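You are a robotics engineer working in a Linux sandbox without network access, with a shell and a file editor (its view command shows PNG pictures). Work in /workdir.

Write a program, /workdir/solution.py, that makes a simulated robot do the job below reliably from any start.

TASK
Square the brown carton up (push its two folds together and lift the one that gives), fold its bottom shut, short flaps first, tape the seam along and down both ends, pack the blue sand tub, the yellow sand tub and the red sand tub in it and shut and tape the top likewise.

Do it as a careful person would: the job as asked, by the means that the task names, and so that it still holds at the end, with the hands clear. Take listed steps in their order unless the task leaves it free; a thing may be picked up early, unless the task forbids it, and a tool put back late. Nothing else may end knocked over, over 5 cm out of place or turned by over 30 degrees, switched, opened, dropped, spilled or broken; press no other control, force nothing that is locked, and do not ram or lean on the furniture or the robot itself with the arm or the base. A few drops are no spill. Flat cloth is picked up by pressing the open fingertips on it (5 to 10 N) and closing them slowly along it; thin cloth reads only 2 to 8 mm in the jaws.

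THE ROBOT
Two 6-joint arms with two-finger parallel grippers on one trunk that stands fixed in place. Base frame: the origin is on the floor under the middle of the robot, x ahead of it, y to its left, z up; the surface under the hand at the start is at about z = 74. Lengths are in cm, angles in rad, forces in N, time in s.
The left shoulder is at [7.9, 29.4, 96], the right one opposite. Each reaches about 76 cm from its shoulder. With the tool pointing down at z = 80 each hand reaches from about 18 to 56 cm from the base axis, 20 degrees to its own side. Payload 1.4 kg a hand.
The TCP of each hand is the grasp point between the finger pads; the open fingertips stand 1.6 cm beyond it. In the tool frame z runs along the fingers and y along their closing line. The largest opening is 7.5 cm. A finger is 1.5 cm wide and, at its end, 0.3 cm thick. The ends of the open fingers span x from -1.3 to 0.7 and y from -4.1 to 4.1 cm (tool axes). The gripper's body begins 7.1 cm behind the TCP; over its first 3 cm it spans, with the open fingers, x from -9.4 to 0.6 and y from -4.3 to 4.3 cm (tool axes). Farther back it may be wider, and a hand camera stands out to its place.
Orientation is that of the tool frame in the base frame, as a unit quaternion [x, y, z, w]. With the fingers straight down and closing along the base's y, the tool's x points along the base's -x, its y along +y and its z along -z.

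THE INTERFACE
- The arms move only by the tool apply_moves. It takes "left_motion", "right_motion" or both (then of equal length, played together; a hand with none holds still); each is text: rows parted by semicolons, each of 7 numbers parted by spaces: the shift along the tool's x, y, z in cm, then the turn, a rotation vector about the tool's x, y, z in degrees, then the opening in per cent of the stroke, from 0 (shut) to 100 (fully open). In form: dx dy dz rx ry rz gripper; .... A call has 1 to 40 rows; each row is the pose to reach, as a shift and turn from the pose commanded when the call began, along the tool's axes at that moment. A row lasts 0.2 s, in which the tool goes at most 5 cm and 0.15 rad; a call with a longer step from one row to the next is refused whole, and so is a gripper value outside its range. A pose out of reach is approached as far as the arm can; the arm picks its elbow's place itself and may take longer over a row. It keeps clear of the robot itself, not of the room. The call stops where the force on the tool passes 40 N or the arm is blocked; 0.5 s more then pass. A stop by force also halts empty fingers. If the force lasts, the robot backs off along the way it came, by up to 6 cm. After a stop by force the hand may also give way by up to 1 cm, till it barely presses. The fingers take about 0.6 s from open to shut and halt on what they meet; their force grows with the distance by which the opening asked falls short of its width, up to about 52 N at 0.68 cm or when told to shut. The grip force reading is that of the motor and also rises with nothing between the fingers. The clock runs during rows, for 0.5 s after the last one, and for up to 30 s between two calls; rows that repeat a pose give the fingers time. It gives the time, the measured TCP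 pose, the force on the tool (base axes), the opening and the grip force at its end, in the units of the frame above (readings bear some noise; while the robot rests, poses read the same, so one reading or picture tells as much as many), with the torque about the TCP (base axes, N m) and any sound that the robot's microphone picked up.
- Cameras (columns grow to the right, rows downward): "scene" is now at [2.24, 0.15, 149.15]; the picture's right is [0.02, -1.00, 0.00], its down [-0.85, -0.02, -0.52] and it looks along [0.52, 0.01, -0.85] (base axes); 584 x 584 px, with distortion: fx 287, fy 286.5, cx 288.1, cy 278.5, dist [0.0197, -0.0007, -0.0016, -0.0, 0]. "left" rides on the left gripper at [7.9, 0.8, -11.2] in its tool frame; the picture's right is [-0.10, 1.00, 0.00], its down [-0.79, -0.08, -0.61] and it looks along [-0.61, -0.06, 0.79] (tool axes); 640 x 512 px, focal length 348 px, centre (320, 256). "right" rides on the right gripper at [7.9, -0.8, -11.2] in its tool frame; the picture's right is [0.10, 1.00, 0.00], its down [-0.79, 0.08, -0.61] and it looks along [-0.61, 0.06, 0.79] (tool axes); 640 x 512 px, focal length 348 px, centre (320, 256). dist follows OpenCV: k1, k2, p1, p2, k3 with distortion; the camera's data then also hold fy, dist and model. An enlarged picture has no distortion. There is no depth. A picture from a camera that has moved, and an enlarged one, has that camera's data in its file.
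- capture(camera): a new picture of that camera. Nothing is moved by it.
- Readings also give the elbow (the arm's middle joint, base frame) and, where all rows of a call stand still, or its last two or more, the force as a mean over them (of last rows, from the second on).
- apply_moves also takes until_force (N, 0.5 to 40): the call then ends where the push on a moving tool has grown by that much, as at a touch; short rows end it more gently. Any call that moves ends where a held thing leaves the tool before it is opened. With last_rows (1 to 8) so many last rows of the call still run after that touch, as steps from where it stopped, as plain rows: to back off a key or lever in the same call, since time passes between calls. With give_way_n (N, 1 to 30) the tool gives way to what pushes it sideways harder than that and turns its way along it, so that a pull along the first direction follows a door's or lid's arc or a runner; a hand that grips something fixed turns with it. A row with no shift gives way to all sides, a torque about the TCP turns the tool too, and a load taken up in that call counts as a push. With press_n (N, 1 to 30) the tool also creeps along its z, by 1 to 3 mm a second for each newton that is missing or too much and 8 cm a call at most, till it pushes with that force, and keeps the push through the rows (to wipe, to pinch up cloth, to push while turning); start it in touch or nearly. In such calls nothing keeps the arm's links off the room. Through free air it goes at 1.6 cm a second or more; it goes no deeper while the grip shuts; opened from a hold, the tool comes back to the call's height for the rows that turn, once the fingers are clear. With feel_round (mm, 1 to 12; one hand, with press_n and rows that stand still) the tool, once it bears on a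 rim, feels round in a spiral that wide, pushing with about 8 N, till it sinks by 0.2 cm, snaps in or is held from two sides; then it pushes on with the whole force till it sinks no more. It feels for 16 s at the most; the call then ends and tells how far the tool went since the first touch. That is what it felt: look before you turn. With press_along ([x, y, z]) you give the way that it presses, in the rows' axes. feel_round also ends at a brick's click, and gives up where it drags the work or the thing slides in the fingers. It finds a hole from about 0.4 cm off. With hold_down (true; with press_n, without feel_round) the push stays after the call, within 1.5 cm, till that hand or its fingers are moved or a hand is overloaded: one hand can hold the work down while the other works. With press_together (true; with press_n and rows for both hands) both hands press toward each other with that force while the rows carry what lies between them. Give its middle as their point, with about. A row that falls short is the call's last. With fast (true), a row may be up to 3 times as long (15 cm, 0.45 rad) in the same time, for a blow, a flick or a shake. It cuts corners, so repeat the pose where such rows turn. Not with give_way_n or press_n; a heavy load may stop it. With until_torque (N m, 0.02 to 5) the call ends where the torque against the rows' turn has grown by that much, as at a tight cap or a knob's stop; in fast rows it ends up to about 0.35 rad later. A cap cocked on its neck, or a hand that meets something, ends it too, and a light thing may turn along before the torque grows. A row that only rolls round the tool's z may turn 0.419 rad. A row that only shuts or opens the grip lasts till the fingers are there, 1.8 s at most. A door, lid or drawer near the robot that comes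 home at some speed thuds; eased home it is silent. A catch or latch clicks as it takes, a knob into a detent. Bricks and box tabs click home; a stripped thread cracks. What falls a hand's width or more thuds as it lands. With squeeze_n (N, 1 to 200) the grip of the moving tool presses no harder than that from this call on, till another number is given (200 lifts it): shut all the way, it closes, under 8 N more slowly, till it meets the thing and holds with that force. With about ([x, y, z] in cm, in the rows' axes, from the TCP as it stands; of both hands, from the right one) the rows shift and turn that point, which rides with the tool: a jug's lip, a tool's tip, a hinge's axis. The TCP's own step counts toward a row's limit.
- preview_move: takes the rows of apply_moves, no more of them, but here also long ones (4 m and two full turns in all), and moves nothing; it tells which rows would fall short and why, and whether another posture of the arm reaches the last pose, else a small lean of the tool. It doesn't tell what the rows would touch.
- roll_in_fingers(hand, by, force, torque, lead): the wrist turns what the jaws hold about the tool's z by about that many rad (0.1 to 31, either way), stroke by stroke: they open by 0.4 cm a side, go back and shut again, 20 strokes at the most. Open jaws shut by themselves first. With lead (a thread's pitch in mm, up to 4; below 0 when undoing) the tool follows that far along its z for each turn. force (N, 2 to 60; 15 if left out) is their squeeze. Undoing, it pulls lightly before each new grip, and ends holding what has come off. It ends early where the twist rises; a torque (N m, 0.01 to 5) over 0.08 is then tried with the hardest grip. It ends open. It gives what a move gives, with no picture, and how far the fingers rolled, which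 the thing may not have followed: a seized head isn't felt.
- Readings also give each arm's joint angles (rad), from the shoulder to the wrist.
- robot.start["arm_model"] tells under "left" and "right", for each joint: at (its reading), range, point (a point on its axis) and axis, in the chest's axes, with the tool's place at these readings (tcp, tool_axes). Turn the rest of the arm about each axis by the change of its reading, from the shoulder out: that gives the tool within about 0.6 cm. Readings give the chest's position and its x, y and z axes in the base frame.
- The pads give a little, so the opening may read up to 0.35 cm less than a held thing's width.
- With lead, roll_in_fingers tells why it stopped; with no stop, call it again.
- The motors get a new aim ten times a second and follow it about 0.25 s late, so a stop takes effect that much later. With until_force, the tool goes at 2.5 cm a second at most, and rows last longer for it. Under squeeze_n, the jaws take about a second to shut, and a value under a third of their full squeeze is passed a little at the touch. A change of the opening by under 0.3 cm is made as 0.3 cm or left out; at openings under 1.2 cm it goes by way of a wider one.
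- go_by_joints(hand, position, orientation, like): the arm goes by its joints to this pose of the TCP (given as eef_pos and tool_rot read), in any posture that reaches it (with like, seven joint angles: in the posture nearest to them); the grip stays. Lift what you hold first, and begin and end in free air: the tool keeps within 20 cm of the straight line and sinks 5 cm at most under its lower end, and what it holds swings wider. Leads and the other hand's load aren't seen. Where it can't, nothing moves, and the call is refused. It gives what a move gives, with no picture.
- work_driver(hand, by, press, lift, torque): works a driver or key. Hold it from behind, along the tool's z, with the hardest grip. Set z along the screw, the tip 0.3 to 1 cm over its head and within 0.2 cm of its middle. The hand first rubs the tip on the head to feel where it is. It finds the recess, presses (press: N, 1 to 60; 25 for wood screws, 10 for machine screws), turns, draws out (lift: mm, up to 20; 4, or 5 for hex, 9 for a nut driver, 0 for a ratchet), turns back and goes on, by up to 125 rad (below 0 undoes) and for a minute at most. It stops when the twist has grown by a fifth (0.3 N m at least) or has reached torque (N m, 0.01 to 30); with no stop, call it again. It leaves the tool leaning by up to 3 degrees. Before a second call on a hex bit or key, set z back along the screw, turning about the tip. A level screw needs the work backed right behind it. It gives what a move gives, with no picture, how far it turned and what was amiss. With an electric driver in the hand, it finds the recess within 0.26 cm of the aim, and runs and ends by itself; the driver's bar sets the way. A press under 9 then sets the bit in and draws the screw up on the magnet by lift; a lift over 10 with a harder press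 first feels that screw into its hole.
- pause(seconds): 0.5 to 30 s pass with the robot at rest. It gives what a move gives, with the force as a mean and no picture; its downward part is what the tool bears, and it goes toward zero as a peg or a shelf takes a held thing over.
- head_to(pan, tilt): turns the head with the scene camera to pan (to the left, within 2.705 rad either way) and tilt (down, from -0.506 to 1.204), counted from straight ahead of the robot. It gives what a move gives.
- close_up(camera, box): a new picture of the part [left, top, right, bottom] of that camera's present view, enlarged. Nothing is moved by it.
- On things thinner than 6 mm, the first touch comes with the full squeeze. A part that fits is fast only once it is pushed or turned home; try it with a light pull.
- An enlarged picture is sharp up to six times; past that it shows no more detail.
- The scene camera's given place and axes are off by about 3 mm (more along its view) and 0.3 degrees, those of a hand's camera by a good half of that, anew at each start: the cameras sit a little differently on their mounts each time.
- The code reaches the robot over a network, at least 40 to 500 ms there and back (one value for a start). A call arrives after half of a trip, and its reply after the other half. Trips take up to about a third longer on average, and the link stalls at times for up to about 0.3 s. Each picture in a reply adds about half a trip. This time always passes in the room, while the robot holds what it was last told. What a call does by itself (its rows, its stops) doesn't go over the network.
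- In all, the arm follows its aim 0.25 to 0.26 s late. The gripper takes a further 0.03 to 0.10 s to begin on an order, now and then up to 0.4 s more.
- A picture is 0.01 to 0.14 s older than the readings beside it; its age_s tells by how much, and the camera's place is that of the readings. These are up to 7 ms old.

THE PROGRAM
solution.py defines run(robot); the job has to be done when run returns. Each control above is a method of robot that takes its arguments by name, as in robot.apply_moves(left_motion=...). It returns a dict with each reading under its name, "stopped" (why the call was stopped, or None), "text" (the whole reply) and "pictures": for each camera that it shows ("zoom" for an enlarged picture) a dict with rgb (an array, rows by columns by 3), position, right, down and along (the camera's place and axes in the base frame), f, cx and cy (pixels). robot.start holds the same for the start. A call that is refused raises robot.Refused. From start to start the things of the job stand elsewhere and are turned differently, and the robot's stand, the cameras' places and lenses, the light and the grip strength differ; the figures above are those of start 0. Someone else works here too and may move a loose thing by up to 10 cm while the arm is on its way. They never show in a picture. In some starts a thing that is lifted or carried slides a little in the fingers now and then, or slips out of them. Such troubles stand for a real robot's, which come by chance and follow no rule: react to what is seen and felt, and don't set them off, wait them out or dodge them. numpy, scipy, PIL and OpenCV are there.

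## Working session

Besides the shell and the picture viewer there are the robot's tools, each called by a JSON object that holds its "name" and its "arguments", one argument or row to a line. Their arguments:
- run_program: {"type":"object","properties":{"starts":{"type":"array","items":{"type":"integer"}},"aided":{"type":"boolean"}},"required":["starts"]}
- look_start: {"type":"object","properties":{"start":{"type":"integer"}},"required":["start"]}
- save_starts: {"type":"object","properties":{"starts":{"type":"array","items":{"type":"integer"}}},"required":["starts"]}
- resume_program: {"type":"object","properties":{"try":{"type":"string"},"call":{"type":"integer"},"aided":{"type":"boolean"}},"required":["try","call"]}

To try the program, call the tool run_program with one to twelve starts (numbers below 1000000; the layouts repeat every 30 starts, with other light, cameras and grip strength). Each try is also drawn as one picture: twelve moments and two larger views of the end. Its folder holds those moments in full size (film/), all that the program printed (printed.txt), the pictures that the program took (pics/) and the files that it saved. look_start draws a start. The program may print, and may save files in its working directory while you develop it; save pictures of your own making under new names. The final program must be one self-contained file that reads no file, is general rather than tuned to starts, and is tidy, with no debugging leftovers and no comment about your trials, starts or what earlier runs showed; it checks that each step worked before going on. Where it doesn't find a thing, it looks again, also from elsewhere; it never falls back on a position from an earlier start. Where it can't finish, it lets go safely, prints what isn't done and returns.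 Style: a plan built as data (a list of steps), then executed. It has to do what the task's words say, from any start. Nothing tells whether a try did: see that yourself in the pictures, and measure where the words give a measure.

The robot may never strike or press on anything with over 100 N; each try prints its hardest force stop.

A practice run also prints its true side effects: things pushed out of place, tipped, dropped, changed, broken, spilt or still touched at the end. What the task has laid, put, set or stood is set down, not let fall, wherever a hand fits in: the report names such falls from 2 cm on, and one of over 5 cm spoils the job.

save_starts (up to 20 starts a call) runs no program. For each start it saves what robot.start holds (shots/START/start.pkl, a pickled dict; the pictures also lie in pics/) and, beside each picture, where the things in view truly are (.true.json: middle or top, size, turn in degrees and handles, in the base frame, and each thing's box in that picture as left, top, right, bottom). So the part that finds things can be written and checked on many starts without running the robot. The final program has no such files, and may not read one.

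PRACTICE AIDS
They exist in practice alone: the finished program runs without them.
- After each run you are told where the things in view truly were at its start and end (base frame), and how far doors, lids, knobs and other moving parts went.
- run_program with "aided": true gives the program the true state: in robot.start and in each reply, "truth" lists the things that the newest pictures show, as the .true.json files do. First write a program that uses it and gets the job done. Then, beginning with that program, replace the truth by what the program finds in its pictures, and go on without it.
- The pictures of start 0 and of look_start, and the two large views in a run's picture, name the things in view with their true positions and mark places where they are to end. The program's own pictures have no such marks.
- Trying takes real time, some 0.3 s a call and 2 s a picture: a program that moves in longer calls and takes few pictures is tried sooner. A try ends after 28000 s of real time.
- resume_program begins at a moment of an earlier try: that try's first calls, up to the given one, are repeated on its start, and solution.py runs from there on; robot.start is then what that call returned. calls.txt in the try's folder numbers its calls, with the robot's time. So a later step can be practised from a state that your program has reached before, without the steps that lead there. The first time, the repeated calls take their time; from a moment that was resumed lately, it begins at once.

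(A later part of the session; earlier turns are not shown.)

```bash
cd /workdir && cat src/d_carton.py
```

```text
# ---------------------------------------------------------------- squaring and standing the carton

def lies_in_place(job, place, distance, angle):
    box = see_box(job)
    return norm((box.centre - place.centre)[:2]) < distance and abs(box.yaw - place.yaw) < angle


def flat_is_in_place(job):
    return job.stance != FLAT or lies_in_place(job, job.flat, 1.8, 6)


def slide_flat(job):
    """Press a fingertip of each hand on the flat carton, and draw it to the place where it is squared."""
    if flat_is_in_place(job):
        return
    rig, flat = job.rig, job.box
    rig.left.point = rig.right.point = TIP
    grips = {hand: (on_flat(job, flat, hand) - flat.centre) @ turn(Z, flat.yaw) for hand in HANDS}
    leans = dict(left=(55, -70), right=(25, 0))

    def tips(share, above=0.0, push=0.0):
        centre, yaw = (a + share * (b - a) for a, b in zip(flat, job.flat))
        places = {hand: centre + turn(Z, yaw) @ grips[hand] + above * Z for hand in HANDS}
        return {hand: Way(place, lean(heading(place - rig.arms[hand].points[0]), *leans[hand]), 0, -push * Z)
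                for hand, place in places.items()}

    for hand, way in tips(0, 4).items():
        rig.travel(rig.arms[hand], way)
    confirm_box(job)
    rig.move(**tips(0), step=1)
    rig.move(**tips(0, 0, 4))
    path = [tips(share, 0, 4) for share in (0.25, 0.5, 0.75, 1, 1, 1)]
    rig.follow(only=X + Y, **{hand: [ways[hand] for ways in path] for hand in HANDS})
    rig.move(**{hand: [Way(arm.at(), force=NO_PUSH), Way(arm.at() + 4 * Z)] for hand, arm in rig.arms.items()})
    job.expect(box=job.flat)
    park(job)


def pin_flat(job, place, n):
    """Slide the left fingertips onto the rim by which the lower layer juts out, and press that down."""
    rig, arm = job.rig, job.rig.left
    place = level(place, rig.feel(arm, place) + 0.3)
    rig.follow(only=Z, left=[Way(place + ahead * n) for ahead in (0, 0, 0.6, 1.2, 1.8, 2.4)])
    rig.move(left=Way(place + 3.2 * n - 1.2 * Z), step=0.5)
    landing = arm.at()
    rig.move(left=Way(landing, force=n - 10 * Z))
    log('   PIN', f1(landing - place), f1(arm.at() - landing))  #DEV
    if (arm.at() - landing)[2] < -1.1:
        raise Trouble('the left finger slipped off the flat carton')


def square(job):
    """Hold the flat carton down, push its right fold toward the left one and lift it.

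    The creases spring back, so the walls are taken well past upright.
    """
    rig, flat = job.rig, see_box(job)
    middle, s, n = level(flat.centre, TABLE), flat.s, flat.n
    R_left = turn(s, -38) @ lean(flat.yaw - 180, 25)
    R_right = turn(n, 40) @ turn(s, -27) @ lean(flat.yaw - 90)
    rig.left.point, rig.right.point = vec(0.7, 0, 1.6), vec(0, -3.75, 1.6)
    pin, fold = middle - 1.5 * s - 14.5 * n, middle - 27.2 * s - 1.5 * n
    rig.travel(rig.left, Way(pin + 6 * Z, R_left, 0))
    rig.travel(rig.right, Way(fold + 6 * Z, R_right, 100))
    confirm_box(job)
    rig.move(left=Way(pin + Z), right=Way(fold + Z), step=2)
    fold = level(fold, rig.feel(rig.right, fold))
    rig.move(right=Way(fold - 0.3 * Z))
    pin_flat(job, pin, n)
    rig.move(right=Way(fold + 1.7 * s + 0.2 * Z, force=4 * s), step=0.7)
    angles()  #DEV
    if (rig.right.at() - rig.right.goal()) @ s > 1.2:
        raise Trouble('the flat carton slid from under the left finger')
    hinge = middle - HALF_LENGTH * s + 0.5 * Z - 1.5 * n
    rig.right.point = vec(0, -3.75, 1.2)

    def arc(angle, radius, push):
        out = sin(angle) * Z - cos(angle) * s
        R = R_right @ turn(Y, 15 * np.clip((angle - 70) / 50, 0, 1))
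        return Way(hinge + radius * out, R, force=-push * out * max(0, 1 - angle / 90))

    rig.move(right=[arc(a, 14.5, 4) for a in range(5, 91, 5)] + [arc(a, 13.5, 4) for a in range(95, 138, 6)], step=1.5)
    angles()  #DEV
    rig.wait(6)
    rig.move(right=[arc(a, 13.5, 0) for a in range(130, 65, -10)])
    rig.move(left=[Way(force=NO_PUSH), Way(pin - 2.5 * n + 7 * Z)], right=Way(rig.right.goal() + 4 * Z - 4 * s))
    job.expect(LYING, Box(middle + n, flat.yaw))
    park(job)


def is_square(job):
    see_box(job, (FLAT, LYING))
    return job.stance == LYING and abs(job.carton[3] - 90) < 14


def pinch_board(job, arm):
    job.rig.move(**{arm.name: Way(grip=0)}, hold=2)
    if not 0.05 < arm.width < 0.7:
        raise Trouble('the %s hand has missed the flap' % arm.name)


def stand(job, stance):
    """Pinch the upper flap of the lying carton and tumble it onto its far end."""
    if job.stance == stance:
        return
    rig, arm, box, bench = job.rig, job.rig.right, see_box(job), job.bench
    foot = FLAP + 0.15 if stance == BOTTOM_UP else BOARD
    hinge = box.centre - HALF_HEIGHT * box.n + (HALF_WIDTH + BOARD / 2) * Z
    arm.point = TCP

    def pinch(hinge, tilt, yaw):
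        R = lean(yaw - 90, tilt, 90)
        return Way(hinge - 5.5 * R[:, 2] - 5 * toward(yaw), R)

    def tumbled(angle, short=2.0, above=-0.3):
        lever = (HALF_WIDTH + SIDE + BOARD / 2) * Z - (2 * HALF_HEIGHT + foot) * bench.n
        return bench.centre - (SIDE + short) * bench.n + above * Z + turn(bench.s, angle) @ lever

    take = pinch(hinge, 60, box.yaw)
    before = hinge - 6 * box.n - 5 * box.s + Z
    rig.travel(arm, Way(before - 3.5 * box.n + 3 * Z, take.R, 100))
    confirm_box(job)
    rig.move(right=[Way(before), take], step=2)
    pinch_board(job, arm)
    rig.move(right=[pinch(hinge + 6 * Z, 60, box.yaw), pinch(tumbled(55, 2, 3), 20, bench.yaw)], step=2)
    rig.move(right=[pinch(tumbled(a), tilt, bench.yaw) for a, tilt in ((55, 20), (65, 20), (75, 20), (83, 22), (90, 25))]
             + [pinch(tumbled(90, 0, 0), 25, bench.yaw)], step=1.5)
    rig.move(right=Way(grip=60), hold=1)
    rig.move(right=Way(arm.goal() - 6 * arm.aim[1][:, 2]))
    job.expect(stance, bench)
    park(job, 'right')


def is_standing(job, stance):
    see_box(job, (stance, LYING if stance == BOTTOM_UP else LYING_TAPED))
    return job.stance == stance


# ---------------------------------------------------------------- folding the flaps

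def on_flap(box, inward, angle, radius, off):
    """A point on the flap that folds toward inward: so far from its crease, and so far off its outer face."""
    long = abs(inward @ box.n) > 0.5
    crease = box.rim - (HALF_WIDTH + BOARD / 2) * inward if long else box.rim - BOARD * Z - (HALF_LENGTH + BOARD / 2) * inward
    return crease + radius * (sin(angle) * inward + cos(angle) * Z) + off * (sin(angle) * Z - cos(angle) * inward)


def folding_push(inward, angle, radius, stiffness, lag=0):
    """The push that a crease of this stiffness (N m / rad) takes; it yields from about 52 degrees on."""
    size = stiffness * math.radians(np.clip(angle, 0, 52)) / radius * 100
    return size * (cos(angle - lag) * inward - sin(angle - lag) * Z)


def pinch_long_flap(box, flap, along, tilt, angle, radius, grip, force):
    """The left hand's place on the near or the far long flap."""
    side = 1 if flap == FAR else -1
    R = turn(box.s, -side * angle) @ lean(box.yaw - 180, tilt)
    return Way(on_flap(box, -side * box.n, angle, radius, 0) + along * box.s, R, grip, force)


def spread(job):
    """Bend both long flaps outward, so that the short ones can pass between them."""
    rig, box = job.rig, see_box(job)
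    s, n = box.s, box.n
    rig.left.point, rig.right.point = TCP, TIP
    farthest = [on_flap(box, -n, *pose, -0.6) + 4.5 * s for pose in ((20, 10.5), (-35, 6))]
    R_right = max((lean(azimuth, tilt) for tilt in (38, 44) for azimuth in (55, 48, 41)),
                  key=lambda R: rig.right.ease([Way(place, R) for place in farthest]))

    def pinch(angle, radius=6.0, grip=0, stiffness=0.0):
        return pinch_long_flap(box, NEAR, 6.5, 55, angle, radius, grip, folding_push(-n, -angle, radius, stiffness))

    def tip(angle, radius=6.0, stiffness=0.0):
        return Way(on_flap(box, -n, angle, radius, -0.6) + 4.5 * s, R_right, 0, folding_push(n, -angle, radius, stiffness))

    rig.travel(rig.left, pinch(-10, 12, 50))
    confirm_box(job)
    rig.move(left=[pinch(0, 9, 50), pinch(0, 6, 50)], step=2)
    pinch_board(job, rig.left)
    rig.travel(rig.right, tip(20, 10.5))
    rig.move(right=tip(22, 6.5), step=2.5)
    sweep = range(10, -36, -5)
    rig.move(left=[pinch(min(0, a), stiffness=0.45) for a in sweep], right=[tip(a, stiffness=0.5) for a in sweep], step=1, hold=6)
    angles()  #DEV
    rig.move(left=[pinch(-20), pinch(-8), pinch(-8)], right=[tip(-20), tip(20), tip(20, 10.5)], step=2)
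    rig.move(left=[pinch(-8, 6, 50), pinch(-8, 6, 50), pinch(-10, 11, 50)], step=2)
    job.expect(flaps=(-11, -8, *job.flaps[LEFT:]))
    park(job)


def is_spread(job):
    see_box(job, scan=(NEAR, FAR))
    return job.flaps[:LEFT].max() < 3


def fold_short_flaps(job):
    """Push both short flaps in at once, well past shut or down to the tubs, so that they stay down."""
    rig, box = job.rig, see_box(job)
    deepest = 150 if job.stance == BOTTOM_UP else 120
    inward = dict(left=-box.s, right=box.s)
    rig.left.point = rig.right.point = TIP

    def tip(hand, extra, angle, radius, stiffness):
        first, last = dict(left=(lean(box.yaw - 155, 42 + extra), lean(box.yaw - 135, 40 + extra / 3)),
                           right=(lean(55 - extra, 40), lean(box.yaw - 45, 28 + extra / 2)))[hand]
        R = blend(first, last, np.clip((angle - 50) / 60, 0, 1))
        return Way(on_flap(box, inward[hand], angle, radius, 0.8), R, 0, folding_push(inward[hand], angle, radius, stiffness, 12))

    def tips(*poses):
        return {hand: [tip(hand, extras[hand], *pose) for pose in poses] for hand in HANDS}

    farthest = ((-35, 7.5, 0), (10, 7, 0), (50, 6, 0), (80, 6, 0), (110, 6, 0))
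    extras = {hand: max(range(0, 21, 4), key=lambda extra: arm.ease([tip(hand, extra, *pose) for pose in farthest]))
              for hand, arm in rig.arms.items()}
    log('   extras', extras)  #DEV
    for hand, (way,) in tips((-35, 7.5, 0)).items():
        rig.travel(rig.arms[hand], way)
    confirm_box(job)
    rig.move(**tips((-20, 6.6, 0)))
    rig.follow(**tips(*[(a, 6.0, 0.4) for a in range(0, deepest + 1, 10)]))
    angles()  #DEV
    rig.wait(10)
    rig.move(**tips((110, 6.2, 0.2), (85, 6.2, 0), (30, 7, 0), (-35, 7.5, 0)))
    job.expect(flaps=(*job.flaps[:LEFT], 82, 82))
    park(job)


def short_flaps_are_folded(job):
    see_box(job, scan=(LEFT, RIGHT))
    return job.flaps[LEFT:].min() > 62


def tuck_short_flaps(job, box, pinch):
    """Hold both short flaps down with the open right hand, while the left one draws the near flap over them."""
    rig, s, n = job.rig, box.s, box.n
    R = lean(box.yaw, 26, 90)
    rig.right.point = TIP + 3.9 * np.sign(R[:, 1] @ s) * Y
    spot = box.rim + 5.2 * s - 1.6 * n - 1.2 * Z
    above = Way(spot + 14 * Z - 5 * s + 2 * n, turn(s, -10) @ R, 100)
    rig.travel(rig.right, above)
    rig.move(right=[Way(spot + 7 * Z - 2 * s, R), Way(spot + 3.5 * Z), Way(spot, force=-5 * Z)], step=1.5)
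    angles()  #DEV
    rig.move(left=pinch(34, 0, 2), swing=0.06)
    angles()  #DEV
    rig.move(right=[Way(spot + 3 * Z, force=NO_PUSH), Way(spot + 7 * Z - 2 * s + 0.5 * n), above], step=2)


def fold_long_flap(job, flap):
    """Pinch a long flap by its left end, and keep it folded till its crease has set."""
    rig, arm, box = job.rig, job.rig.left, see_box(job)

    def pinch(angle, grip=0, push=0.0, back=0.0):
        way = pinch_long_flap(box, flap, 9.0, 76, angle, 6.2, grip, -push * Z)
        return way._replace(p=way.p - back * way.R[:, 2])

    first = max(-5, job.flaps[flap])
    arm.point = TCP
    rig.travel(arm, pinch(first, 55, 0, 7))
    confirm_box(job)
    rig.move(left=pinch(first, 55), step=2)
    pinch_board(job, arm)
    if job.stance == UPRIGHT and job.flaps[:LEFT].max() < 20:
        tuck_short_flaps(job, box, pinch)
        first = 34
    rig.move(left=[pinch(angle, 0, 5) for angle in (0, 15, 30, 45, 60, 75, 84) if angle > first], swing=0.06)
    rig.wait(8)
    angles()  #DEV
    rig.move(left=[pinch(60, 0, 3), pinch(50), pinch(50, 40), pinch(50, 40), pinch(50, 40, 0, 7)], step=2)
    job.flaps[flap] = 46
    job.expect(flaps=(*job.flaps[:LEFT], 88, 88))
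    park(job)


def long_flap_is_folded(job, flap):
    see_box(job, scan=(NEAR, FAR))
    return job.flaps[flap] > 33


# ---------------------------------------------------------------- turning the carton

TAPING_YAW = 131


def carry(job, route, axes):
    """Squeeze the carton's end walls between the two shut hands and take it along a route.

    The route lists the middle between the hands, the yaw and the hands' pitch; axes gives both tools' axes for these two.
    """
    rig, squeeze = job.rig, 5
    rig.left.point = rig.right.point = TIP
    walls = [END + 0.2, END + 0.2]

    def hands(middle, yaw, pitch, gap=0.0, push=0.0, back=0.0):
        return [Way(middle + (wall + gap) * out - back * R[:, 2], R, 0, -push * out)
                for wall, out, R in zip(walls, (toward(yaw), -toward(yaw)), axes(yaw, pitch))]

    def go(*poses, **pace):
        rig.move(*map(list, zip(*poses)), **pace)

    def away(middle, yaw, pitch):
        return hands(middle, yaw, np.clip(pitch, 15, 50), 2.5, 0, 5)

    for arm, way in zip(rig.arms.values(), away(*route[0])):
        rig.travel(arm, way)
    confirm_box(job)
    go(hands(*route[0], 2.5), hands(*route[0]), hands(*route[0], 0, squeeze), step=1.5, hold=2)
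    walls[:] = [(arm.at() - route[0][0]) @ toward(route[0][1]) * side for arm, side in zip(rig.arms.values(), (1, -1))]
    log('   WALLS', np.round(walls, 1))  #DEV
    if abs(sum(walls) - 2 * END) > 3.5:
        raise Trouble('the hands have missed the end walls')
    go(hands(*route[0], 0, squeeze))
    for a, b in zip(route, route[1:]):
        count = max(1, int(max(abs(b[1] - a[1]), abs(b[2] - a[2])) / 8))
        go(*[hands(*(x + (y - x) * k / count for x, y in zip(a, b)), 0, squeeze) for k in range(1, count + 1)], step=1.2, swing=0.08)
        carton_fit()  #DEV
    go(hands(*route[-1]), hands(*route[-1], 2.5), away(*route[-1]), step=2)


def is_turned(job, place):
    return lies_in_place(job, getattr(job, place), 3, 8)


def swivel(job, place):
    """Slide and turn the carton on the table. It lags behind the hands, so they turn a little farther."""
    def axes(yaw, pitch):
        s = toward(yaw)
        return lean(yaw - 170, 45, -90), turn(s, -pitch) @ frame(sin(9) * s - cos(9) * Z, toward(yaw - 90))

    if is_turned(job, place):
        return
    box, place = job.box, getattr(job, place)
    goal = Box(level(place.centre, box.centre[2]), place.yaw + np.clip(place.yaw - box.yaw, -3, 5))
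    carry(job, [(b.centre - 3 * b.n + Z, b.yaw, np.interp(b.yaw, (90, TAPING_YAW), (35, 55))) for b in (box, goal)], axes)
    job.expect(box=place)
    park(job)


def against_end(inward, n, splay, pitch):
    """Tool axes that put a finger's rough back on an end wall; the pitch is counted from straight down toward n."""
    return frame(sin(splay) * inward + cos(splay) * (sin(pitch) * n - cos(pitch) * Z), np.cross(Z, n))


def lay_down(job):
    """Tilt the taped carton onto its far edge, draw that edge nearer, and ease the carton over onto a long wall."""
    def axes(yaw, pitch):
        s, n = toward(yaw), toward(yaw - 90)
        return against_end(-s, n, 50, pitch), against_end(s, n, 35, pitch)

    def tilted(edge, yaw, angle, press=0.0):
        lever = turn(toward(yaw), angle) @ ((HALF_HEIGHT + FLAP - 1) * Z - (SIDE + 3) * toward(yaw - 90))
        return edge + lever - press * Z, yaw, 58 - 0.35 * angle

    box = see_box(job)
    goal = vec(max(51, job.bench.centre[0] + 1), job.bench.centre[1], TABLE)
    first, last = level(box.centre + SIDE * box.n, TABLE), goal - 7 * X
    carry(job, [tilted(first, box.yaw, 0), tilted(first, box.yaw, 18), tilted(last, 90, 22)]
          + [tilted(last, 90, angle, 0.7) for angle in (35, 48, 60, 72)] + [(goal - X + (SIDE + 3.3) * Z, 90, 35)], axes)
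    job.expect(LYING_TAPED, Box(goal + 5 * X, 90), (0, 0, 0, 0))
    park(job)


def is_laid_down(job):
    """Standing, the carton has the same outline either way up; only the tape tells which way it is."""
    job.flaps[:] = 0
    see_box(job, (LYING_TAPED, UPRIGHT))
    if job.stance == UPRIGHT:
        job.expect(BOTTOM_UP, flaps=(90, 90, 90, 90))
        if tape_cover(job)[0] < 0.6:
            job.expect(UPRIGHT, flaps=(0, 0, 0, 0))
    return job.stance != BOTTOM_UP
```

```bash
cd /workdir && cat src/e_pack.py src/e_tape.py
```

```text
# ---------------------------------------------------------------- packing

PAD = vec(-0.5, 0, 0.4)
BELOW_LID = 1.0

# The hand is nearly as long as the carton's opening, so it leans for the two outer places.
Slot = namedtuple('Slot', 'along across azimuth tilt')
SLOTS = dict(blue=Slot(0.1, 0.4, 0, 0), yellow=Slot(6.7, -1, 0, 38), red=Slot(-6.7, -1.2, -165, 38))


def at_tub(lid, R, above=0.0, grip=None):
    return Way(lid + (above - BELOW_LID) * Z, R, grip)


def in_the_way(job, colour):
    return [block for name, block in job.rig.blocks.items() if name not in (colour, 'tray', 'table')]


def tub_grasp(job, arm, colour, lid, tilt):
    """The best tool axes with this tilt for a tub whose lid is at this place, and their merit (below 0: unfit)."""
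    blocks = in_the_way(job, colour)
    bearing = heading(lid - arm.points[0])

    def merit(R):
        q, margin = arm.solve(at_tub(lid, R).p - R @ PAD, R)
        if margin < 0.15:
            return -1
        margin = min(margin, arm.ik(at_tub(lid, R, 6).p - R @ PAD, R, q)[1])
        balls = arm.balls(q, 100)
        return min((margin - 0.15) * 8, min(block.gap(balls).min() for block in blocks) - 0.3, 3)

    options = [lean(bearing + off, tilt) for off in (0, 20, -20, 40, -40, 60, -60, 80, -80)]
    merits = [merit(R) for R in options]
    return options[int(np.argmax(merits))], max(merits)


def take_tub(job, arm, colour, lid, R):
    """Come over a tub, centre the fingers on it by the hand's own camera, and lift it."""
    rig = job.rig
    arm.point = PAD
    rig.travel(arm, at_tub(lid, R, 6, 100))
    view = rig.look(arm.name)
    seen = find_lid(view, getattr(Colours(view, job.table), colour), lid[2], *(lid[:2, None] + (-7, 7)))
    log('   HAND', colour, None if seen is None else f1(seen - lid))  #DEV
    if seen is None or norm(seen - lid) > 2:
        raise Trouble('the %s tub has been moved' % colour)
    rig.move(**{arm.name: [at_tub(seen, R, 3.5), at_tub(seen, R)]}, step=1.5)
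    rig.move(**{arm.name: Way(grip=0)}, hold=2)
    if not 4 < arm.width < 5.8:
        raise Trouble('the %s hand has missed the %s tub' % (arm.name, colour))
    del rig.blocks[colour]
    arm.take(1.0, PAD, np.array([[*(PAD - (TUB_HEIGHT / 2 - BELOW_LID) * R[2]), 3.1]]), partial(set_tub_down, job, arm, colour, seen, R))
    rig.move(**{arm.name: at_tub(seen, R, 6)}, step=1.5)


def set_tub_down(job, arm, colour, lid, R):
    rig = job.rig
    rig.travel(arm, at_tub(lid, R, 5))
    rig.move(**{arm.name: at_tub(lid, R, -0.3)}, step=1)
    arm.release()
    rig.move(**{arm.name: Way(grip=100)}, hold=2)
    rig.move(**{arm.name: at_tub(lid, R, 6)})
    rig.blocks[colour] = tub_block(lid)


def passing_places(job, colour):
    """Free places for a tub within reach of both hands, the best first."""
    places = []
    for x, y in product(np.arange(job.edge + 4.5, 52, 2), range(-10, 11, 2)):
        ball = np.array([[x, y, TABLE, TUB_RADIUS]])
        inside = on_tray(job, ball[0, :3], 4.5)
        room = min(block.gap(ball).min() for block in in_the_way(job, colour))
        if (inside or job.rig.blocks['tray'].gap(ball)[0] > 1.2) and room > 2:
            places.append((0.2 * math.hypot(x - 38, y) - 0.5 * min(room, 7), vec(x, y, TABLE + TUB_HEIGHT + TRAY_FLOOR * inside)))
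    return [place for _, place in sorted(places, key=lambda p: p[0])]


def pass_tub(job, colour, lid):
    """Have the left hand put a tub where the right hand can take it."""
    left, right = job.rig.left, job.rig.right
    takes = [(tilt, *tub_grasp(job, left, colour, lid, tilt)) for tilt in (20, 35, 5)]
    best, choice = 0, None
    for place in passing_places(job, colour)[:12]:
        onward = tub_grasp(job, right, colour, place, SLOTS[colour].tilt)[1]
        for tilt, take, merit in takes:
            if min(onward, merit) > best:
                put, other = tub_grasp(job, left, colour, place, tilt)
                if other > best:
                    best, choice = min(onward, merit, other), (take, place, put)
        if best > 1.5:
            break
    if choice is None:
        raise Trouble('there is no place to pass the %s tub' % colour)
    take, place, put = choice
    log('   pass', colour, f1(lid), f1(place), best)  #DEV
    take_tub(job, left, colour, lid, take)
    set_tub_down(job, left, colour, place, put)
    park(job, 'left')


def pack(job, colour):
    """Set a tub down in the carton."""
    rig, arm, slot = job.rig, job.rig.right, SLOTS[colour]
    box = see_box(job)
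    for other in COLOURS[COLOURS.index(colour) + 1:]:
        see_tub(job, other)
    lid = see_tub(job, colour)
    R, merit = tub_grasp(job, arm, colour, lid, slot.tilt)
    log('   direct', colour, merit)  #DEV
    if merit < 1:
        pass_tub(job, colour, lid)
        lid = see_tub(job, colour)
        R, merit = tub_grasp(job, arm, colour, lid, slot.tilt)
    take_tub(job, arm, colour, lid, R)

    def inside(height, shift=0.0, forward=0):
        place = level(box.centre + (slot.along + shift) * box.s + slot.across * box.n, TABLE + 2 * BOARD + TUB_HEIGHT)
        return at_tub(place, turn(box.s, -forward) @ lean(box.yaw + slot.azimuth, slot.tilt), height)

    aside = 0 if slot.tilt else 1
    way = [inside(20, -2.3 * aside - 0.4 * slot.along, 15), inside(14, -2.3 * aside, 8), inside(6.3, -2.3 * aside),
           inside(5.3, 0.4 * aside), inside(2.5, 0.4 * aside)]
    rig.travel(arm, way[0])
    confirm_box(job)
    rig.move(right=way[1:], step=1.5)
    rig.move(right=inside(-0.3), step=0.8)
    carton_fit()  #DEV
    arm.release()
    rig.move(right=Way(grip=88), hold=2)
    rig.move(right=way[::-1], step=2)
    park(job, 'right')
    log('   TUB', TRUTH.get(colour + ' sand tub', {}).get('centre'), TRUTH.get(colour + ' sand tub', {}).get('tilt'))  #DEV


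def is_packed(job, colour):
    """A tub is in the carton if it is seen there, or if it is hidden by the near wall and nowhere else."""
    box = see_box(job)
    view, colours, _ = glance(job, box.rim, 16)
    opening = silhouette(view, [cuboid(box.rim + FLAP * Z, (HALF_LENGTH, HALF_WIDTH, 0), turn(Z, box.yaw).T)]) > 0
    area = (getattr(colours, colour) & opening).sum() / view.scale(box.rim) ** 2
    log('   PACKED', colour, '%.1f' % area)  #DEV
    if area > 1.5:
        return True
    try:
        see_tub(job, colour)
    except Trouble:
        return True
    return False


# ---------------------------------------------------------------- the tape gun

Grasp = namedtuple('Grasp', 'place axes')
Grasp.__doc__ = "The TCP and the tool axes in the gun's own axes."


def handle_grasp(tilt, reverse=False):
    return Grasp(HANDLE, frame(vec(sin(tilt), 0, -cos(tilt)), -Y if reverse else Y))


# Only with the hand the other way round can the roller be brought to both ends of the carton.
TAPING = handle_grasp(15, reverse=True)


def at_handle(gun, grasp, above=0.0, back=0.0, grip=None):
    R = turn(Z, gun.yaw) @ grasp.axes
    return Way(gun.hub + turn(Z, gun.yaw) @ grasp.place + above * Z - back * R[:, 2], R, grip)


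def hold_gun(job, grasp):
    job.grasp = grasp
    job.rig.right.take(GUN_WEIGHT, (GUN_MIDDLE - grasp.place) @ grasp.axes,
                       np.c_[(GUN_BALLS[:, :3] - grasp.place) @ grasp.axes, GUN_BALLS[:, 3]], partial(lay_gun, job, job.gun))


def take_gun(job, grasp):
    """Come over the gun's handle, centre the fingers on it by the hand's own camera, and lift it."""
    rig, arm = job.rig, job.rig.right
    arm.point = TCP
    rig.travel(arm, at_handle(job.gun, grasp, 0, 7, 80))
    view = rig.look('right')
    beside = np.linspace(-4, 4, 41)
    top = job.gun.hub + np.array([[HANDLE + vec(f, l, 1.3) for l in beside] for f in (-2, -1, 0, 1, 2)]) @ turn(Z, job.gun.yaw).T
    red = view.sample(Colours(view, job.table).red.astype(np.float32), top).mean(0) > 0.5
    log('   HAND gun', red.sum() * 0.2, beside[red].mean() if red.any() else None)  #DEV
    if not 8 < red.sum() < 20 or abs(beside[red].mean()) > 1.8:
        raise Trouble('the tape gun has been moved')
    gun = job.gun._replace(hub=job.gun.hub + beside[red].mean() * toward(job.gun.yaw + 90))
    rig.move(right=[at_handle(gun, grasp, 0, 4), at_handle(gun, grasp)], step=2)
    rig.move(right=Way(grip=0), hold=2)
    if not 1.6 < arm.width < 2.9:
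        raise Trouble("the right hand has missed the tape gun's handle")
    del rig.blocks['gun']
    hold_gun(job, grasp)
    rig.move(right=at_handle(gun, grasp, 4), step=1)


def lay_gun(job, gun):
    """The gun sags in the fingers, so its head lands first; it is let go only when the handle is down too."""
    rig, arm, grasp = job.rig, job.rig.right, job.grasp
    arm.point = TCP
    rig.travel(arm, at_handle(gun, grasp, 5))
    rig.move(right=at_handle(gun, grasp, 0.5), step=1)
    arm.release()
    rig.follow(only=Z, right=[at_handle(gun, grasp)] * 2)
    rig.move(right=Way(arm.at() - 0.3 * Z, grip=80), hold=2)
    rig.move(right=at_handle(gun, grasp, 0, 7))
    job.gun = gun
    rig.blocks['gun'] = gun_block(gun)


def gun_lies_at(job, place):
    gun, place = see_gun(job), getattr(job, place)
    return norm(gun_block(gun).centre - gun_block(place).centre) < 2.8 and abs(gun.yaw - place.yaw) < 12


def move_gun(job, place):
    """Lay the gun elsewhere. The grasp leans as far as the reach demands; if none suits both places, it goes in two stages."""
    def ease(grasp):
        return arm.ease([at_handle(gun, grasp, *offset) for gun in (job.gun, goal) for offset in ((0, 0), (5, 0), (0, 7))])

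    arm = job.rig.right
    for _ in range(2):
        if gun_lies_at(job, place):
            return
        arm.point = TCP
        for share in (1, 0.6, 0.4):
            goal = Gun(*(a + share * (b - a) for a, b in zip(job.gun, getattr(job, place))))
            grasp = max(map(handle_grasp, range(19, 60, 6)), key=ease)
            if ease(grasp) > 0.1:
                break
        log('   share', share, 'tilt %.0f' % math.degrees(math.asin(grasp.axes[0, 2])), ease(grasp))  #DEV
        take_gun(job, grasp)
        lay_gun(job, goal)
        park(job, 'right')


# ---------------------------------------------------------------- taping

TAIL = 5.0
FAR_TILT = -55
WALL_PUSH, TOP_PUSH = 3.8, 6.0


class Seam:
    """Places for the roller: so far along the seam from its right end, and so high over the shut flaps."""

    def __init__(self, job):
        self.rig, self.arm, self.grasp = job.rig, job.rig.right, job.grasp
        self.s, self.n = job.box.s, job.box.n
        self.corner = job.box.rim + BOARD * Z - END * self.s
        self.arm.point = (ROLLER - self.grasp.place) @ self.grasp.axes

    def way(self, along, up, tilt=0, ahead=0.0, down=0.0):
        head, left = sin(tilt) * self.s - cos(tilt) * Z, -sin(tilt) * Z - cos(tilt) * self.s
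        R = np.column_stack([head, left, np.cross(head, left)]) @ self.grasp.axes
        return Way(self.corner + along * self.s + up * Z, R, 0, ahead * self.s - down * Z)

    def roller(self):
        offset = self.arm.at() - self.corner
        return offset @ self.s, offset[2]

    def go(self, *places, step=1.5):
        DEV['quiet'] = 1  #DEV
        self.rig.move(right=[self.way(*place) for place in places], step=step)
        DEV['quiet'] = 0; log('t%.0f' % DEV['time'], f1(places[-1]), '-> s %.2f z %.2f n %.2f' % (*self.roller(), (self.arm.at() - self.corner) @ self.n), DEV.pop('heard', ''))  #DEV
        return self.roller()


def hold_flaps(job):
    """Press both long flaps shut with the left hand's two fingertips."""
    rig, box = job.rig, job.box
    spot = box.rim + 4.5 * box.s
    rig.left.point = TIP
    hovers = [Way(spot + 8 * Z, lean(box.yaw - 180, tilt), 100) for tilt in range(47, 66, 3)]
    rig.travel(rig.left, max(hovers, key=lambda way: rig.left.ease([way])))
    confirm_box(job)
    rig.move(left=Way(spot + 4.2 * Z), step=1.5)
    rig.move(left=[Way(spot + 3.4 * Z, None, 80, -4 * Z), Way(spot + 2.3 * Z, None, 58, -9 * Z), Way(spot + 0.6 * Z, None, 40, -13 * Z)], step=1)
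    angles()  #DEV
    if (rig.left.at() - spot)[2] > 1.8:
        raise Trouble('the long flaps do not go shut')
    job.expect(flaps=(90, 90, 90, 90))
    see_box(job)


def see_roller(job):
    """The gun shifts in the fingers, so hold its head beyond the carton's end and measure how it sits."""
    seam = Seam(job)
    job.rig.travel(seam.arm, seam.way(-5.5, -2))
    job.rig.wait(0.5)
    p, R = seam.arm.fk(seam.arm.q)
    view = job.rig.zoom(seam.arm.at() + 5 * Z, 13)
    colours = Colours(view, job.table)
    carton = silhouette(view, carton_shape(job.stance, job.carton)) > 0
    evidence = evidence_of(colours.orange, carton | ~(colours.orange | colours.table))

    def grasp(values):
        return Grasp(TAPING.place + vec(values[1], 0, values[2]), turn(Y, values[0]) @ TAPING.axes)

    def shape(values):
        place, axes = grasp(values)
        return head_shape(p - R @ axes.T @ place, R @ axes.T)

    values, misfit = fit_outline(view, evidence, shape, [vec(sag, 0, 0) for sag in range(-20, 21, 4)], (2, 0.4, 0.4),
                                 lambda v: 0.01 * (v[1] ** 2 + v[2] ** 2))
    log('   ROLLER', f1(values), 'misfit %.2f' % misfit); dev_overlay('roller', view, evidence, shape(values))  #DEV
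    if misfit > 0.35 or abs(values[0]) > 18:
        raise Trouble('the tape gun has slipped in the fingers')
    hold_gun(job, grasp(values))


def start_strip(seam):
    """Stick the tape to the right end wall, and roll it up over the edge and onto the flaps. Returns where that wall is."""
    seam.go((-4, -TAIL), (-3, -TAIL))
    wall = seam.go((-ROLLER_RADIUS - 0.6, -TAIL, 0, 2.5))[0]
    wall = seam.go((wall, -TAIL, 0, WALL_PUSH))[0]
    seam.rig.heard()
    seam.go((wall, -2, 0, WALL_PUSH), step=1)
    if 'rip' not in seam.rig.heard():
        seam.go((wall - 3, -2))
        raise Trouble('the tape does not stick to the end wall')
    for height in np.arange(-1.5, 3, 0.4):
        along, up = seam.go((wall, height, 0, WALL_PUSH))
        if along > wall + 0.8:
            break
    along, up = seam.go((max(along, wall + 2), height + 0.8, 0, 0, TOP_PUSH))
    seam.go((wall + 8.5, up, 0, 0.5, TOP_PUSH), step=1)
    return wall


def anchor(job):
    """Move the left hand out of the gun's way, and hold the carton down by its far side."""
    rig, arm, box = job.rig, job.rig.left, job.box
    rig.move(left=[Way(force=NO_PUSH), Way(arm.goal() + 3 * Z + 2 * box.s, None, 0)])
    spot = box.rim + 6.5 * box.s + 6.2 * box.n
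    rig.travel(arm, Way(spot + 3.5 * Z, lean(box.yaw - 221, 68, -35), 0))
    rig.move(left=Way(spot), step=1.5)
    rig.move(left=Way(arm.at(), force=-12 * Z))
    angles()  #DEV


def end_strip(job, seam, first_wall):
    """Roll the tape on over the left edge and down the left end wall, and tip the gun till its blade cuts."""
    rig = job.rig
    begin, top = seam.roller()
    edge = first_wall + ROLLER_RADIUS + 2 * END
    for t in (1 / 3, 2 / 3, 1):
        top = seam.go((begin + t * (edge - 3 - begin), top, t * FAR_TILT, 0.3, TOP_PUSH), step=1)[1]
    rig.zoom(job.box.rim, 20); angles(); gun_truth(job, seam)  #DEV
    for ahead in np.arange(edge - 2.5, edge + 4, 0.5):
        along, up = seam.go((ahead, top, FAR_TILT, 0, 4.5))
        if up < top - 0.8:
            break
    wall = seam.go((along, min(up, top - 2), FAR_TILT, -2.5, 0))[0]
    wall = seam.go((wall, min(up, top - 2), FAR_TILT, -WALL_PUSH, 0))[0]
    low = top - ROLLER_RADIUS - TAIL + 0.3
    seam.go((wall, low, FAR_TILT, -WALL_PUSH), step=1)
    rig.zoom(job.box.rim, 20); angles(); gun_truth(job, seam)  #DEV
    rig.heard()
    for tilt in (-46, -41, -38, -35):
        seam.go((wall, low, tilt, -WALL_PUSH))
        if 'snap' in rig.heard():
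            break
    seam.go((wall, low, tilt - 5), (wall + 1.5, low, tilt - 5))
    rig.move(left=[Way(force=NO_PUSH), Way(rig.left.goal() + 2 * Z), Way(rig.left.goal() + 3 * Z + 3 * seam.n)])
    park(job, 'left')
    seam.go((wall + 3, low + 1, tilt - 5), (wall + 3, top + 2, tilt - 5))


def tape(job):
    """Shut the long flaps and lay one strip from the right end wall along the seam to the left end wall."""
    see_box(job)
    see_gun(job)
    take_gun(job, TAPING)
    hold_flaps(job)
    see_roller(job)
    seam = Seam(job)
    gun_truth(job, seam)  #DEV
    wall = start_strip(seam)
    anchor(job)
    end_strip(job, seam, wall)
    lay_gun(job, job.gun_rest)
    park(job)


def tape_cover(job):
    """The shares of the seam and of the top of the left end wall that are redder than the board beside them."""
    box = job.box
    view = job.rig.zoom(box.rim, 16)
    colour = log_colour(view)
    redness = colour[..., 0] - colour[..., 2]
    seam = [box.rim + BOARD * Z + along * box.s for along in np.linspace(-10.3, 10.3, 30)]
    tail = [box.rim + END * box.s - down * Z for down in np.linspace(0.6, 5.4, 25)]
    shares = []
    for line in (seam, tail):
        near, left, right, far = view.sample(redness, np.array([line + aside * box.n for aside in (-5.5, -0.5, 0.5, 5.5)]))
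        excess = np.minimum(left, right) - (near + far) / 2
        log('   COVER', ' '.join('%.0f' % (100 * e) for e in excess))  #DEV
        shares.append((excess > 0.12).mean())
    return shares


def is_taped(job):
    see_box(job)
    seam, tail = tape_cover(job)
    if seam < 0.5:
        see_box(job, scan=(NEAR, FAR))
    return seam > 0.9 and tail > 0.5
```

```bash
cd /workdir && cat src/f_plan.py src/dev.py src/t_truth.py src/z_dev.py; cat dev/cat.sh dev/mk.sh dev/corners.sh
```

```text
# ---------------------------------------------------------------- the plan

Step = namedtuple('Step', 'name action check details back', defaults=(None, (), 0))
Step.__doc__ = 'Action and check take the job and the details; a step that fails is tried again from so many steps back.'
ATTEMPTS = 4


def closing(end):
    return [
        Step('spread the long %s flaps' % end, spread, is_spread),
        Step('fold the short %s flaps' % end, fold_short_flaps, short_flaps_are_folded, back=1),
        Step('fold the near %s flap' % end, fold_long_flap, long_flap_is_folded, (NEAR,)),
        Step('fold the far %s flap' % end, fold_long_flap, long_flap_is_folded, (FAR,)),
        Step('lay the gun ready for the %s' % end, move_gun, gun_lies_at, ('gun_rest',)),
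        Step('turn the carton for taping its %s' % end, swivel, is_turned, ('taping',)),
        Step('tape the %s' % end, tape, is_taped, back=2),
    ]


PLAN = [
    Step('find the things', survey),
    *[Step('calibrate the %s arm' % hand, calibrate, None, (hand,)) for hand in HANDS],
    Step('slide the flat carton into reach', slide_flat, flat_is_in_place),
    Step('square the carton', square, is_square, back=1),
    Step('stand the carton bottom up', stand, is_standing, (BOTTOM_UP,)),
    *closing('bottom'),
    Step('turn the carton back', swivel, is_turned, ('bench',)),
    Step('lay the carton down', lay_down, is_laid_down, back=1),
    Step('stand the carton upright', stand, is_standing, (UPRIGHT,)),
    closing('top')[0],
    *[Step('pack the %s tub' % colour, pack, is_packed, (colour,)) for colour in COLOURS],
    *closing('top')[1:],
    Step('put the gun back', move_gun, gun_lies_at, ('gun_home',)),
]


def back_off(job, arm):
    """Stop pushing, let go of any flap and draw the hand out of the work."""
    rig = job.rig
    rig.settle(arm)
    if arm.width < 1.2:
        arm.release()
    if norm(arm.at() - PARKING[arm.name].p) < 8:
        return
    grip = arm.grip if arm.put_back else max(arm.grip, 40 * (arm.width > 0.05) + arm.width / STROKE * 100)
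    rig.move(**{arm.name: Way(grip=min(grip, 100))}, hold=2)
    fingers = arm.aim[1][:, 2]
    away = unit(0.3 * Z - fingers) if fingers[2] > -0.55 and not arm.put_back else Z
    for _ in range(8):
        rig.move(**{arm.name: Way(arm.goal() + 2.5 * away)}, step=1.3)
        if min(block.gap(arm.balls(arm.q)).min() for block in rig.blocks.values()) > 2:
            break


def recover(job):
    """Draw both hands back, set down what they hold and park them, as far as each of these can be done."""
    arms = job.rig.arms.values()
    moves = [partial(back_off, job, arm) for arm in arms]
    moves += [move for arm in arms for move in (lambda arm=arm: arm.put_back and arm.put_back(), partial(park, job, arm.name))]
    for move in moves:
        try:
            move()
        except Trouble as trouble:
            print('While recovering:', trouble)
            log('   RECOVER', trouble)  #DEV


def attempt(job, step):
    """Do a step and check it. A step that was cut short may have had its effect all the same."""
    done = True
    try:
        step.action(job, *step.details)
    except Trouble as trouble:
        print('Trouble with "%s": %s.' % (step.name, trouble))
        dev_trouble(trouble)  #DEV
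        recover(job)
        done = False
    try:
        return step.check(job, *step.details) if step.check else done
    except Trouble as trouble:
        print('Cannot check "%s": %s.' % (step.name, trouble))
        dev_trouble(trouble)  #DEV
        return False


def run(robot):
    job = Job(robot)
    failures = [0] * len(PLAN)
    k = 0
    k = resume(job)  #DEV
    while k < len(PLAN):
        log('==', k, PLAN[k].name)  #DEV
        if attempt(job, PLAN[k]):
            if mark(job, k): return  #DEV
            k += 1
            continue
        failures[k] += 1
        log('FAILED', k, PLAN[k].name)  #DEV
        if DEV_ONCE and sum(failures) >= DEV_ONCE: return  #DEV
        if failures[k] == ATTEMPTS:
            recover(job)
            print('Not done: %s.' % '; '.join(step.name for step in PLAN[k:]))
            return
        k -= PLAN[k].back
    print('The carton is packed and taped.')


# ---------------------------------------------------------------- DEV
import pickle, os, sys, traceback
LOG = open('log.txt', 'a', buffering=1) if __name__ != 'lib' else sys.stdout
TRUTH = {}
DEV = dict(quiet=0, time=0, margin=9)


def log(*a):
    print(*a, file=LOG)


def dev_start(start):
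    if 'arm_model' not in start:
        start = dict(start, arm_model=ARM0)
        start.setdefault('chest position', [0, 0, 96])
    if not all(h in start.get('pictures', {}) for h in HANDS):
        d = dict(rgb=0, position=[0, 0, 0], right=X, down=Y, along=Z, f=1, cx=0, cy=0)
        start = dict(start, pictures=dict(left=d, right=d))
    return start


def dev_read(rig, r):
    DEV['time'] = r.get('time', DEV['time']); DEV['rig'] = rig
    for x in r.get('truth') or []:
        TRUTH[x['name']] = x
    DEV['heard'] = ''.join(l[7:] for l in r.get('text', '').split('\n') if l.startswith('heard:'))
    if r.get('truth'): DEV['fresh'] = {x['name']: x for x in r['truth']}


def dev_row(arm, q, margin):
    if margin < DEV['margin']:
        DEV['margin'] = margin; DEV['margin_q'] = (arm.name[0], np.round(q, 2).tolist(), f1(arm.fk(q)[0]))


def f1(v):
    return '(' + ' '.join('%.1f' % x for x in v) + ')'


def dev_moved(rig, part, r):
    extra = [l for l in r['text'].split('\n') if l and not l.startswith(('time', 'left_', 'right_', 'chest', 'head', 'left joints', 'right joints', 'truth'))]
    if not DEV['quiet'] or r['stopped'] or any(not e.startswith('heard') for e in extra):
        log('t%.0f' % r['time'], *['%s %s e%s%s w%.1f' % (a.name[0], f1(a.goal()), f1(a.at() - a.goal()), ' F' + f1(a.force) + 'lag' + f1(a.command[0] - a.chain(a.q)[0]) if a.force.any() else '', a.width) for a in part], r['stopped'] or '', *extra)


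def dev_follow(rig, ways, row, extras):
    if not DEV.get('dry'):
        log('   F', *['%s miss %s extra %s' % (h[0], f1(w.p - rig.arms[h].at()), f1(extras[h])) for h, w in zip(ways, row)])


def angles():
    if not TRUTH: return
    ab = lambda n: ''.join(w[0].upper() if w == 'back' else w[0] for w in n.split()[2:])
    c = TRUTH.get('brown carton', {})
    log('   ANG', ' '.join('%s=%.0f' % (ab(n), t['now']) for n, t in sorted(TRUTH.items()) if 'now' in t), c.get('centre'), c.get('yaw'), c.get('tilt'))


def dev_trouble(e):
    log('TROUBLE', e, [(f.name, f.lineno) for f in traceback.extract_tb(e.__traceback__)][1:])
    if DEV.get('dry'): raise RuntimeError(e)
    DEV['quiet'] = 0
    try: DEV['rig'].zoom(vec(48, -22, 84), 32); angles()
    except Exception: pass


def mark(job, name):
    rig = job.rig
    log('MARK', name, DEV['time'])
    st = dict(job={k: v for k, v in job.__dict__.items() if k != 'rig'}, blocks=rig.blocks,
              arms={h: {k: getattr(a, k) for k in 'camera dq dp point command aim grip force q'.split()} for h, a in rig.arms.items()})
    def plain(x):
        if isinstance(x, dict): return {k: plain(v) for k, v in x.items()}
        if isinstance(x, View): return None
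        if isinstance(x, tuple) and hasattr(x, '_fields'): return ('NT', type(x).__name__, [plain(v) for v in x])
        if isinstance(x, list): return [plain(v) for v in x]
        return x
    with open('state_%s.pkl' % name, 'wb') as f:
        pickle.dump((DEV['time'], pickle.dumps(plain(st))), f)
    return name == STOP


def resume(job):
    if 'RESUME' not in globals():
        return 0
    def rich(x):
        if isinstance(x, dict): return {k: rich(v) for k, v in x.items()}
        if isinstance(x, tuple) and len(x) == 3 and isinstance(x[0], str) and x[0] == 'NT': return globals()[x[1]](*[rich(v) for v in x[2]])
        if isinstance(x, list): return [rich(v) for v in x]
        return x
    st = rich(pickle.loads(RESUME))
    job.__dict__.update(st['job']); job.rig.blocks = st['blocks']
    for h, d in st['arms'].items():
        job.rig.arms[h].__dict__.update(d)
    job.rig.face(*HEAD_POSES[0])
    return int(RESUME_AT) + 1


ARM0 = {'left': {'at': [0.32498, 0.30177, 0.0, 1.58598, 1.25926, 1.56957, 0.32655], 'range': [[-2.58309, 3.01942], [-1.53589, 2.05949], [0.0, 0.0], [0.03491, 3.05433], [-1.53589, 1.53589], [0.03491, 3.10669], [-2.05949, 2.05949]], 'point': [[6.0, 30.0, -4.09], [7.89, 29.36, 0.0], [7.89, 29.36, 0.0], [15.33, 26.85, 25.21], [39.16, 18.82, 23.27], [42.87, 17.58, 15.85], [39.11, 18.84, 12.34]], 'axis': [[0.0, 0.0, -1.0], [0.3194, 0.9476, 0.0], [0.0, 0.0, 0.0], [0.3194, 0.9476, 0.0], [0.3194, 0.9476, 0.0], [0.9476, -0.3193, -0.0055], [0.0055, -0.0006, 1.0]], 'slides': [False, False, False, False, False, False, False], 'tcp': [34.63, 18.84, -0.74], 'tool_axes': [[-1.0, -0.0014, 0.0055], [-0.0014, 1.0, 0.0006], [-0.0055, 0.0006, -1.0]]}, 'right': {'at': [0.59376, 0.36722, 0.0, 1.49767, 1.27531, 1.56678, 0.59446], 'range': [[-2.58309, 3.01942],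 [-1.53589, 2.05949], [0.0, 0.0], [0.03491, 3.05433], [-1.53589, 1.53589], [0.03491, 3.10669], [-2.05949, 2.05949]], 'point': [[6.0, -30.0, -4.09], [7.66, -28.88, 0.0], [7.66, -28.88, 0.0], [15.51, -23.58, 24.64], [36.39, -9.48, 23.28], [39.67, -7.27, 15.89], [36.39, -9.47, 12.35]], 'axis': [[0.0, 0.0, 1.0], [-0.5595, 0.8288, 0.0], [0.0, 0.0, 0.0], [-0.5595, 0.8288, 0.0], [-0.5595, 0.8288, 0.0], [-0.8288, -0.5595, -0.0015], [-0.001, 0.0042, -1.0]], 'slides': [False, False, False, False, False, False, False], 'tcp': [31.98, -9.41, -0.74], 'tool_axes': [[-1.0, 0.0007, 0.001], [0.0007, 1.0, 0.0042], [-0.001, 0.0042, -1.0]]}}


def carton_parts(x, now):
    R = Rotation.from_rotvec(x[3:6]).as_matrix(); u, w, m = R[:, 0], R[:, 1], R[:, 2]
    d, e = cos(x[6]) * u + sin(x[6]) * m, -sin(x[6]) * u + cos(x[6]) * m
    out = {}
    for name, c, inward, h, ax in (('front', -7.5 * d, m, 5.05, u), ('back', 7.5 * d, -m, 5.05, u), ('left', -11 * u, -e, 4.7, d), ('right', 11 * u, e, 4.7, d)):
        c = x[:3] + c - 0.175 * inward
        out['brown carton' + ('' if name == 'front' else ' %s wall' % name)] = (c, None if name == 'front' else w)
        for end, k in (('top', 1), ('bottom', -1)):
            n = 'brown carton %s %s flap' % (name, end); f = now.get(n, 0)
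            out[n] = (c + k * (h + 3.75 * cos(f)) * w + 3.75 * sin(f) * inward, ax)
    return out


def carton_fit(quiet=False):
    T = {k: t for k, t in DEV.get('fresh', {}).items() if 'carton' in k and 'inside' not in k and 'centre' in t}
    if DEV.get('dry') or len(T) < 3: return
    now = {k: t['now'] for k, t in T.items() if 'now' in t}
    def res(x):
        P = carton_parts(x, now); r = [0.003 * (x[6] - 90)]
        for k, t in T.items():
            r += list(P[k][0] - t['centre'])
            if 'axis' in t: r += list(10 * np.cross(P[k][1], t['axis']))
            if k.endswith('wall'): r.append(0.3 * (x[6] - (180 - t['now'] if 'back' in k else t['now'])))
        return r
    c0 = np.mean([t['centre'] for t in T.values()], 0)
    fit = min((least_squares(res, np.r_[c0, rotvec(turn(Z, yaw) @ turn(X, p)), 60]) for p in (0, -90, 180, 90) for yaw in (-90,)), key=lambda f: f.cost)
    x = fit.x; R = Rotation.from_rotvec(x[3:6]).as_matrix()
    s = R[:, 0] * np.sign(R[1, 0])
    if not quiet:
        log('   CARTON', f1(x[:3]), 'yaw %.0f roll %.0f' % (heading(s), math.degrees(math.asin(s[2]))), 'pitch %.0f' % math.degrees(math.atan2(R[:, 1] @ toward(heading(s) - 90), R[2, 1])), 'a %.0f' % x[6])
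    return x[:3], heading(s), x[6]


def dev_carton(view, evidence, stance, values, fits):
    t = carton_fit(True)
    err = '' if t is None else 'err %s yaw %.1f skew %.0f' % (f1((carton_axes(stance, *values[:4])[0] - t[0])), values[2] - t[1], t[2])
    log('   BOX', stance, f1(values), 'misfit', ' '.join('%.2f' % f[1] for f in fits), err)
    dev_overlay('box', view, evidence, carton_shape(stance, values))
    angles()


def dev_overlay(name, view, evidence, parts):
    im = view.rgb.copy(); im[evidence == 0] //= 2
    for P in parts: cv2.polylines(im, [cv2.convexHull(np.round(view.pixel(P) * 16).astype(np.int32))], True, (0, 255, 0), 1, cv2.LINE_AA, 4)
    cv2.imwrite('%s_%04d.jpg' % (name, DEV['time']), im[..., ::-1])


def dev_seen(name, p, yaw=None):
    t = DEV.get('fresh', {}).get(name)
    log('   SEEN', name, f1(p[:2]), '' if t is None else 'err ' + f1(np.array(p[:2]) - t['centre'][:2]) + ('' if yaw is None else ' %.1f' % (yaw - t['yaw'])))


def gun_truth(job, seam):
    t = DEV.get('fresh', {}).get('red tape gun')
    if t and not DEV.get('dry'):
        p, R = seam.arm.fk(seam.arm.q)
        c = p + R @ ((vec(-3.8, -0.95, 0) - job.grasp.place) @ job.grasp.axes)
        e = vec(*t['centre']) - c
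        log('   GUN true-model s %.1f n %.1f z %.1f' % (e @ seam.s, e @ seam.n, e[2]), t.get('yaw'), t.get('tilt'))


STOP, DEV_ONCE = None, 0
#!/bin/bash
cd /workdir; cat src/a_base.py src/dev.py src/b_things.py src/c_*.py src/d_carton.py src/e_*.py src/f_plan.py src/t_truth.py src/z_dev.py "$@" > solution.py 2>/dev/null; python3 -m py_compile solution.py
#!/bin/bash
# usage: [R=018:mark] [N=lines] dev/mk.sh extra files...   (dev build + dry run)
cd /workdir; cat src/a_base.py src/dev.py src/b_things.py src/c_*.py src/d_carton.py src/e_*.py src/f_plan.py src/t_truth.py src/z_dev.py "$@" > solution.py 2>/dev/null
if [ -n "$R" ]; then python3 - "$R" <<'P'
import sys,glob,pickle
t,m=sys.argv[1].split(':')
d=sorted(glob.glob('runs/%s*'%t))[0]
tm,st=pickle.load(open('%s/state_%s.pkl'%(d,m),'rb'))
calls=[l.split() for l in open(d+'/calls.txt') if l.split() and l.split()[0].isdigit()]
c=[int(l[0]) for l in calls if float(l[1])<=tm+0.051][-1]
open('solution.py','a').write('\nRESUME = %r\nRESUME_AT = %r\n'%(st,m))
print('resume try',d[5:],'call',c)
P
fi
python3 -m py_compile solution.py
./py dev/dry.py 2>&1 | cut -c1-400 | tail -${N:-2}
#!/bin/bash
# dry-run solution.py (built without R) on the corner layouts
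cd /workdir; printf '%s\n' ${@:-28 14 23 17 8 25 27 0} | xargs -P2 -I{} bash -c 'echo "L={}: $(L={} ./py dev/dry.py 2>&1 | grep -v "^t[0-9]\|^TROUBLE\|PIN\|HAND\|WALLS\|TUB\|^SPOTS\|^Trouble" | awk -f dev/corners.awk | tr "\n" " " | cut -c1-900)"'
```

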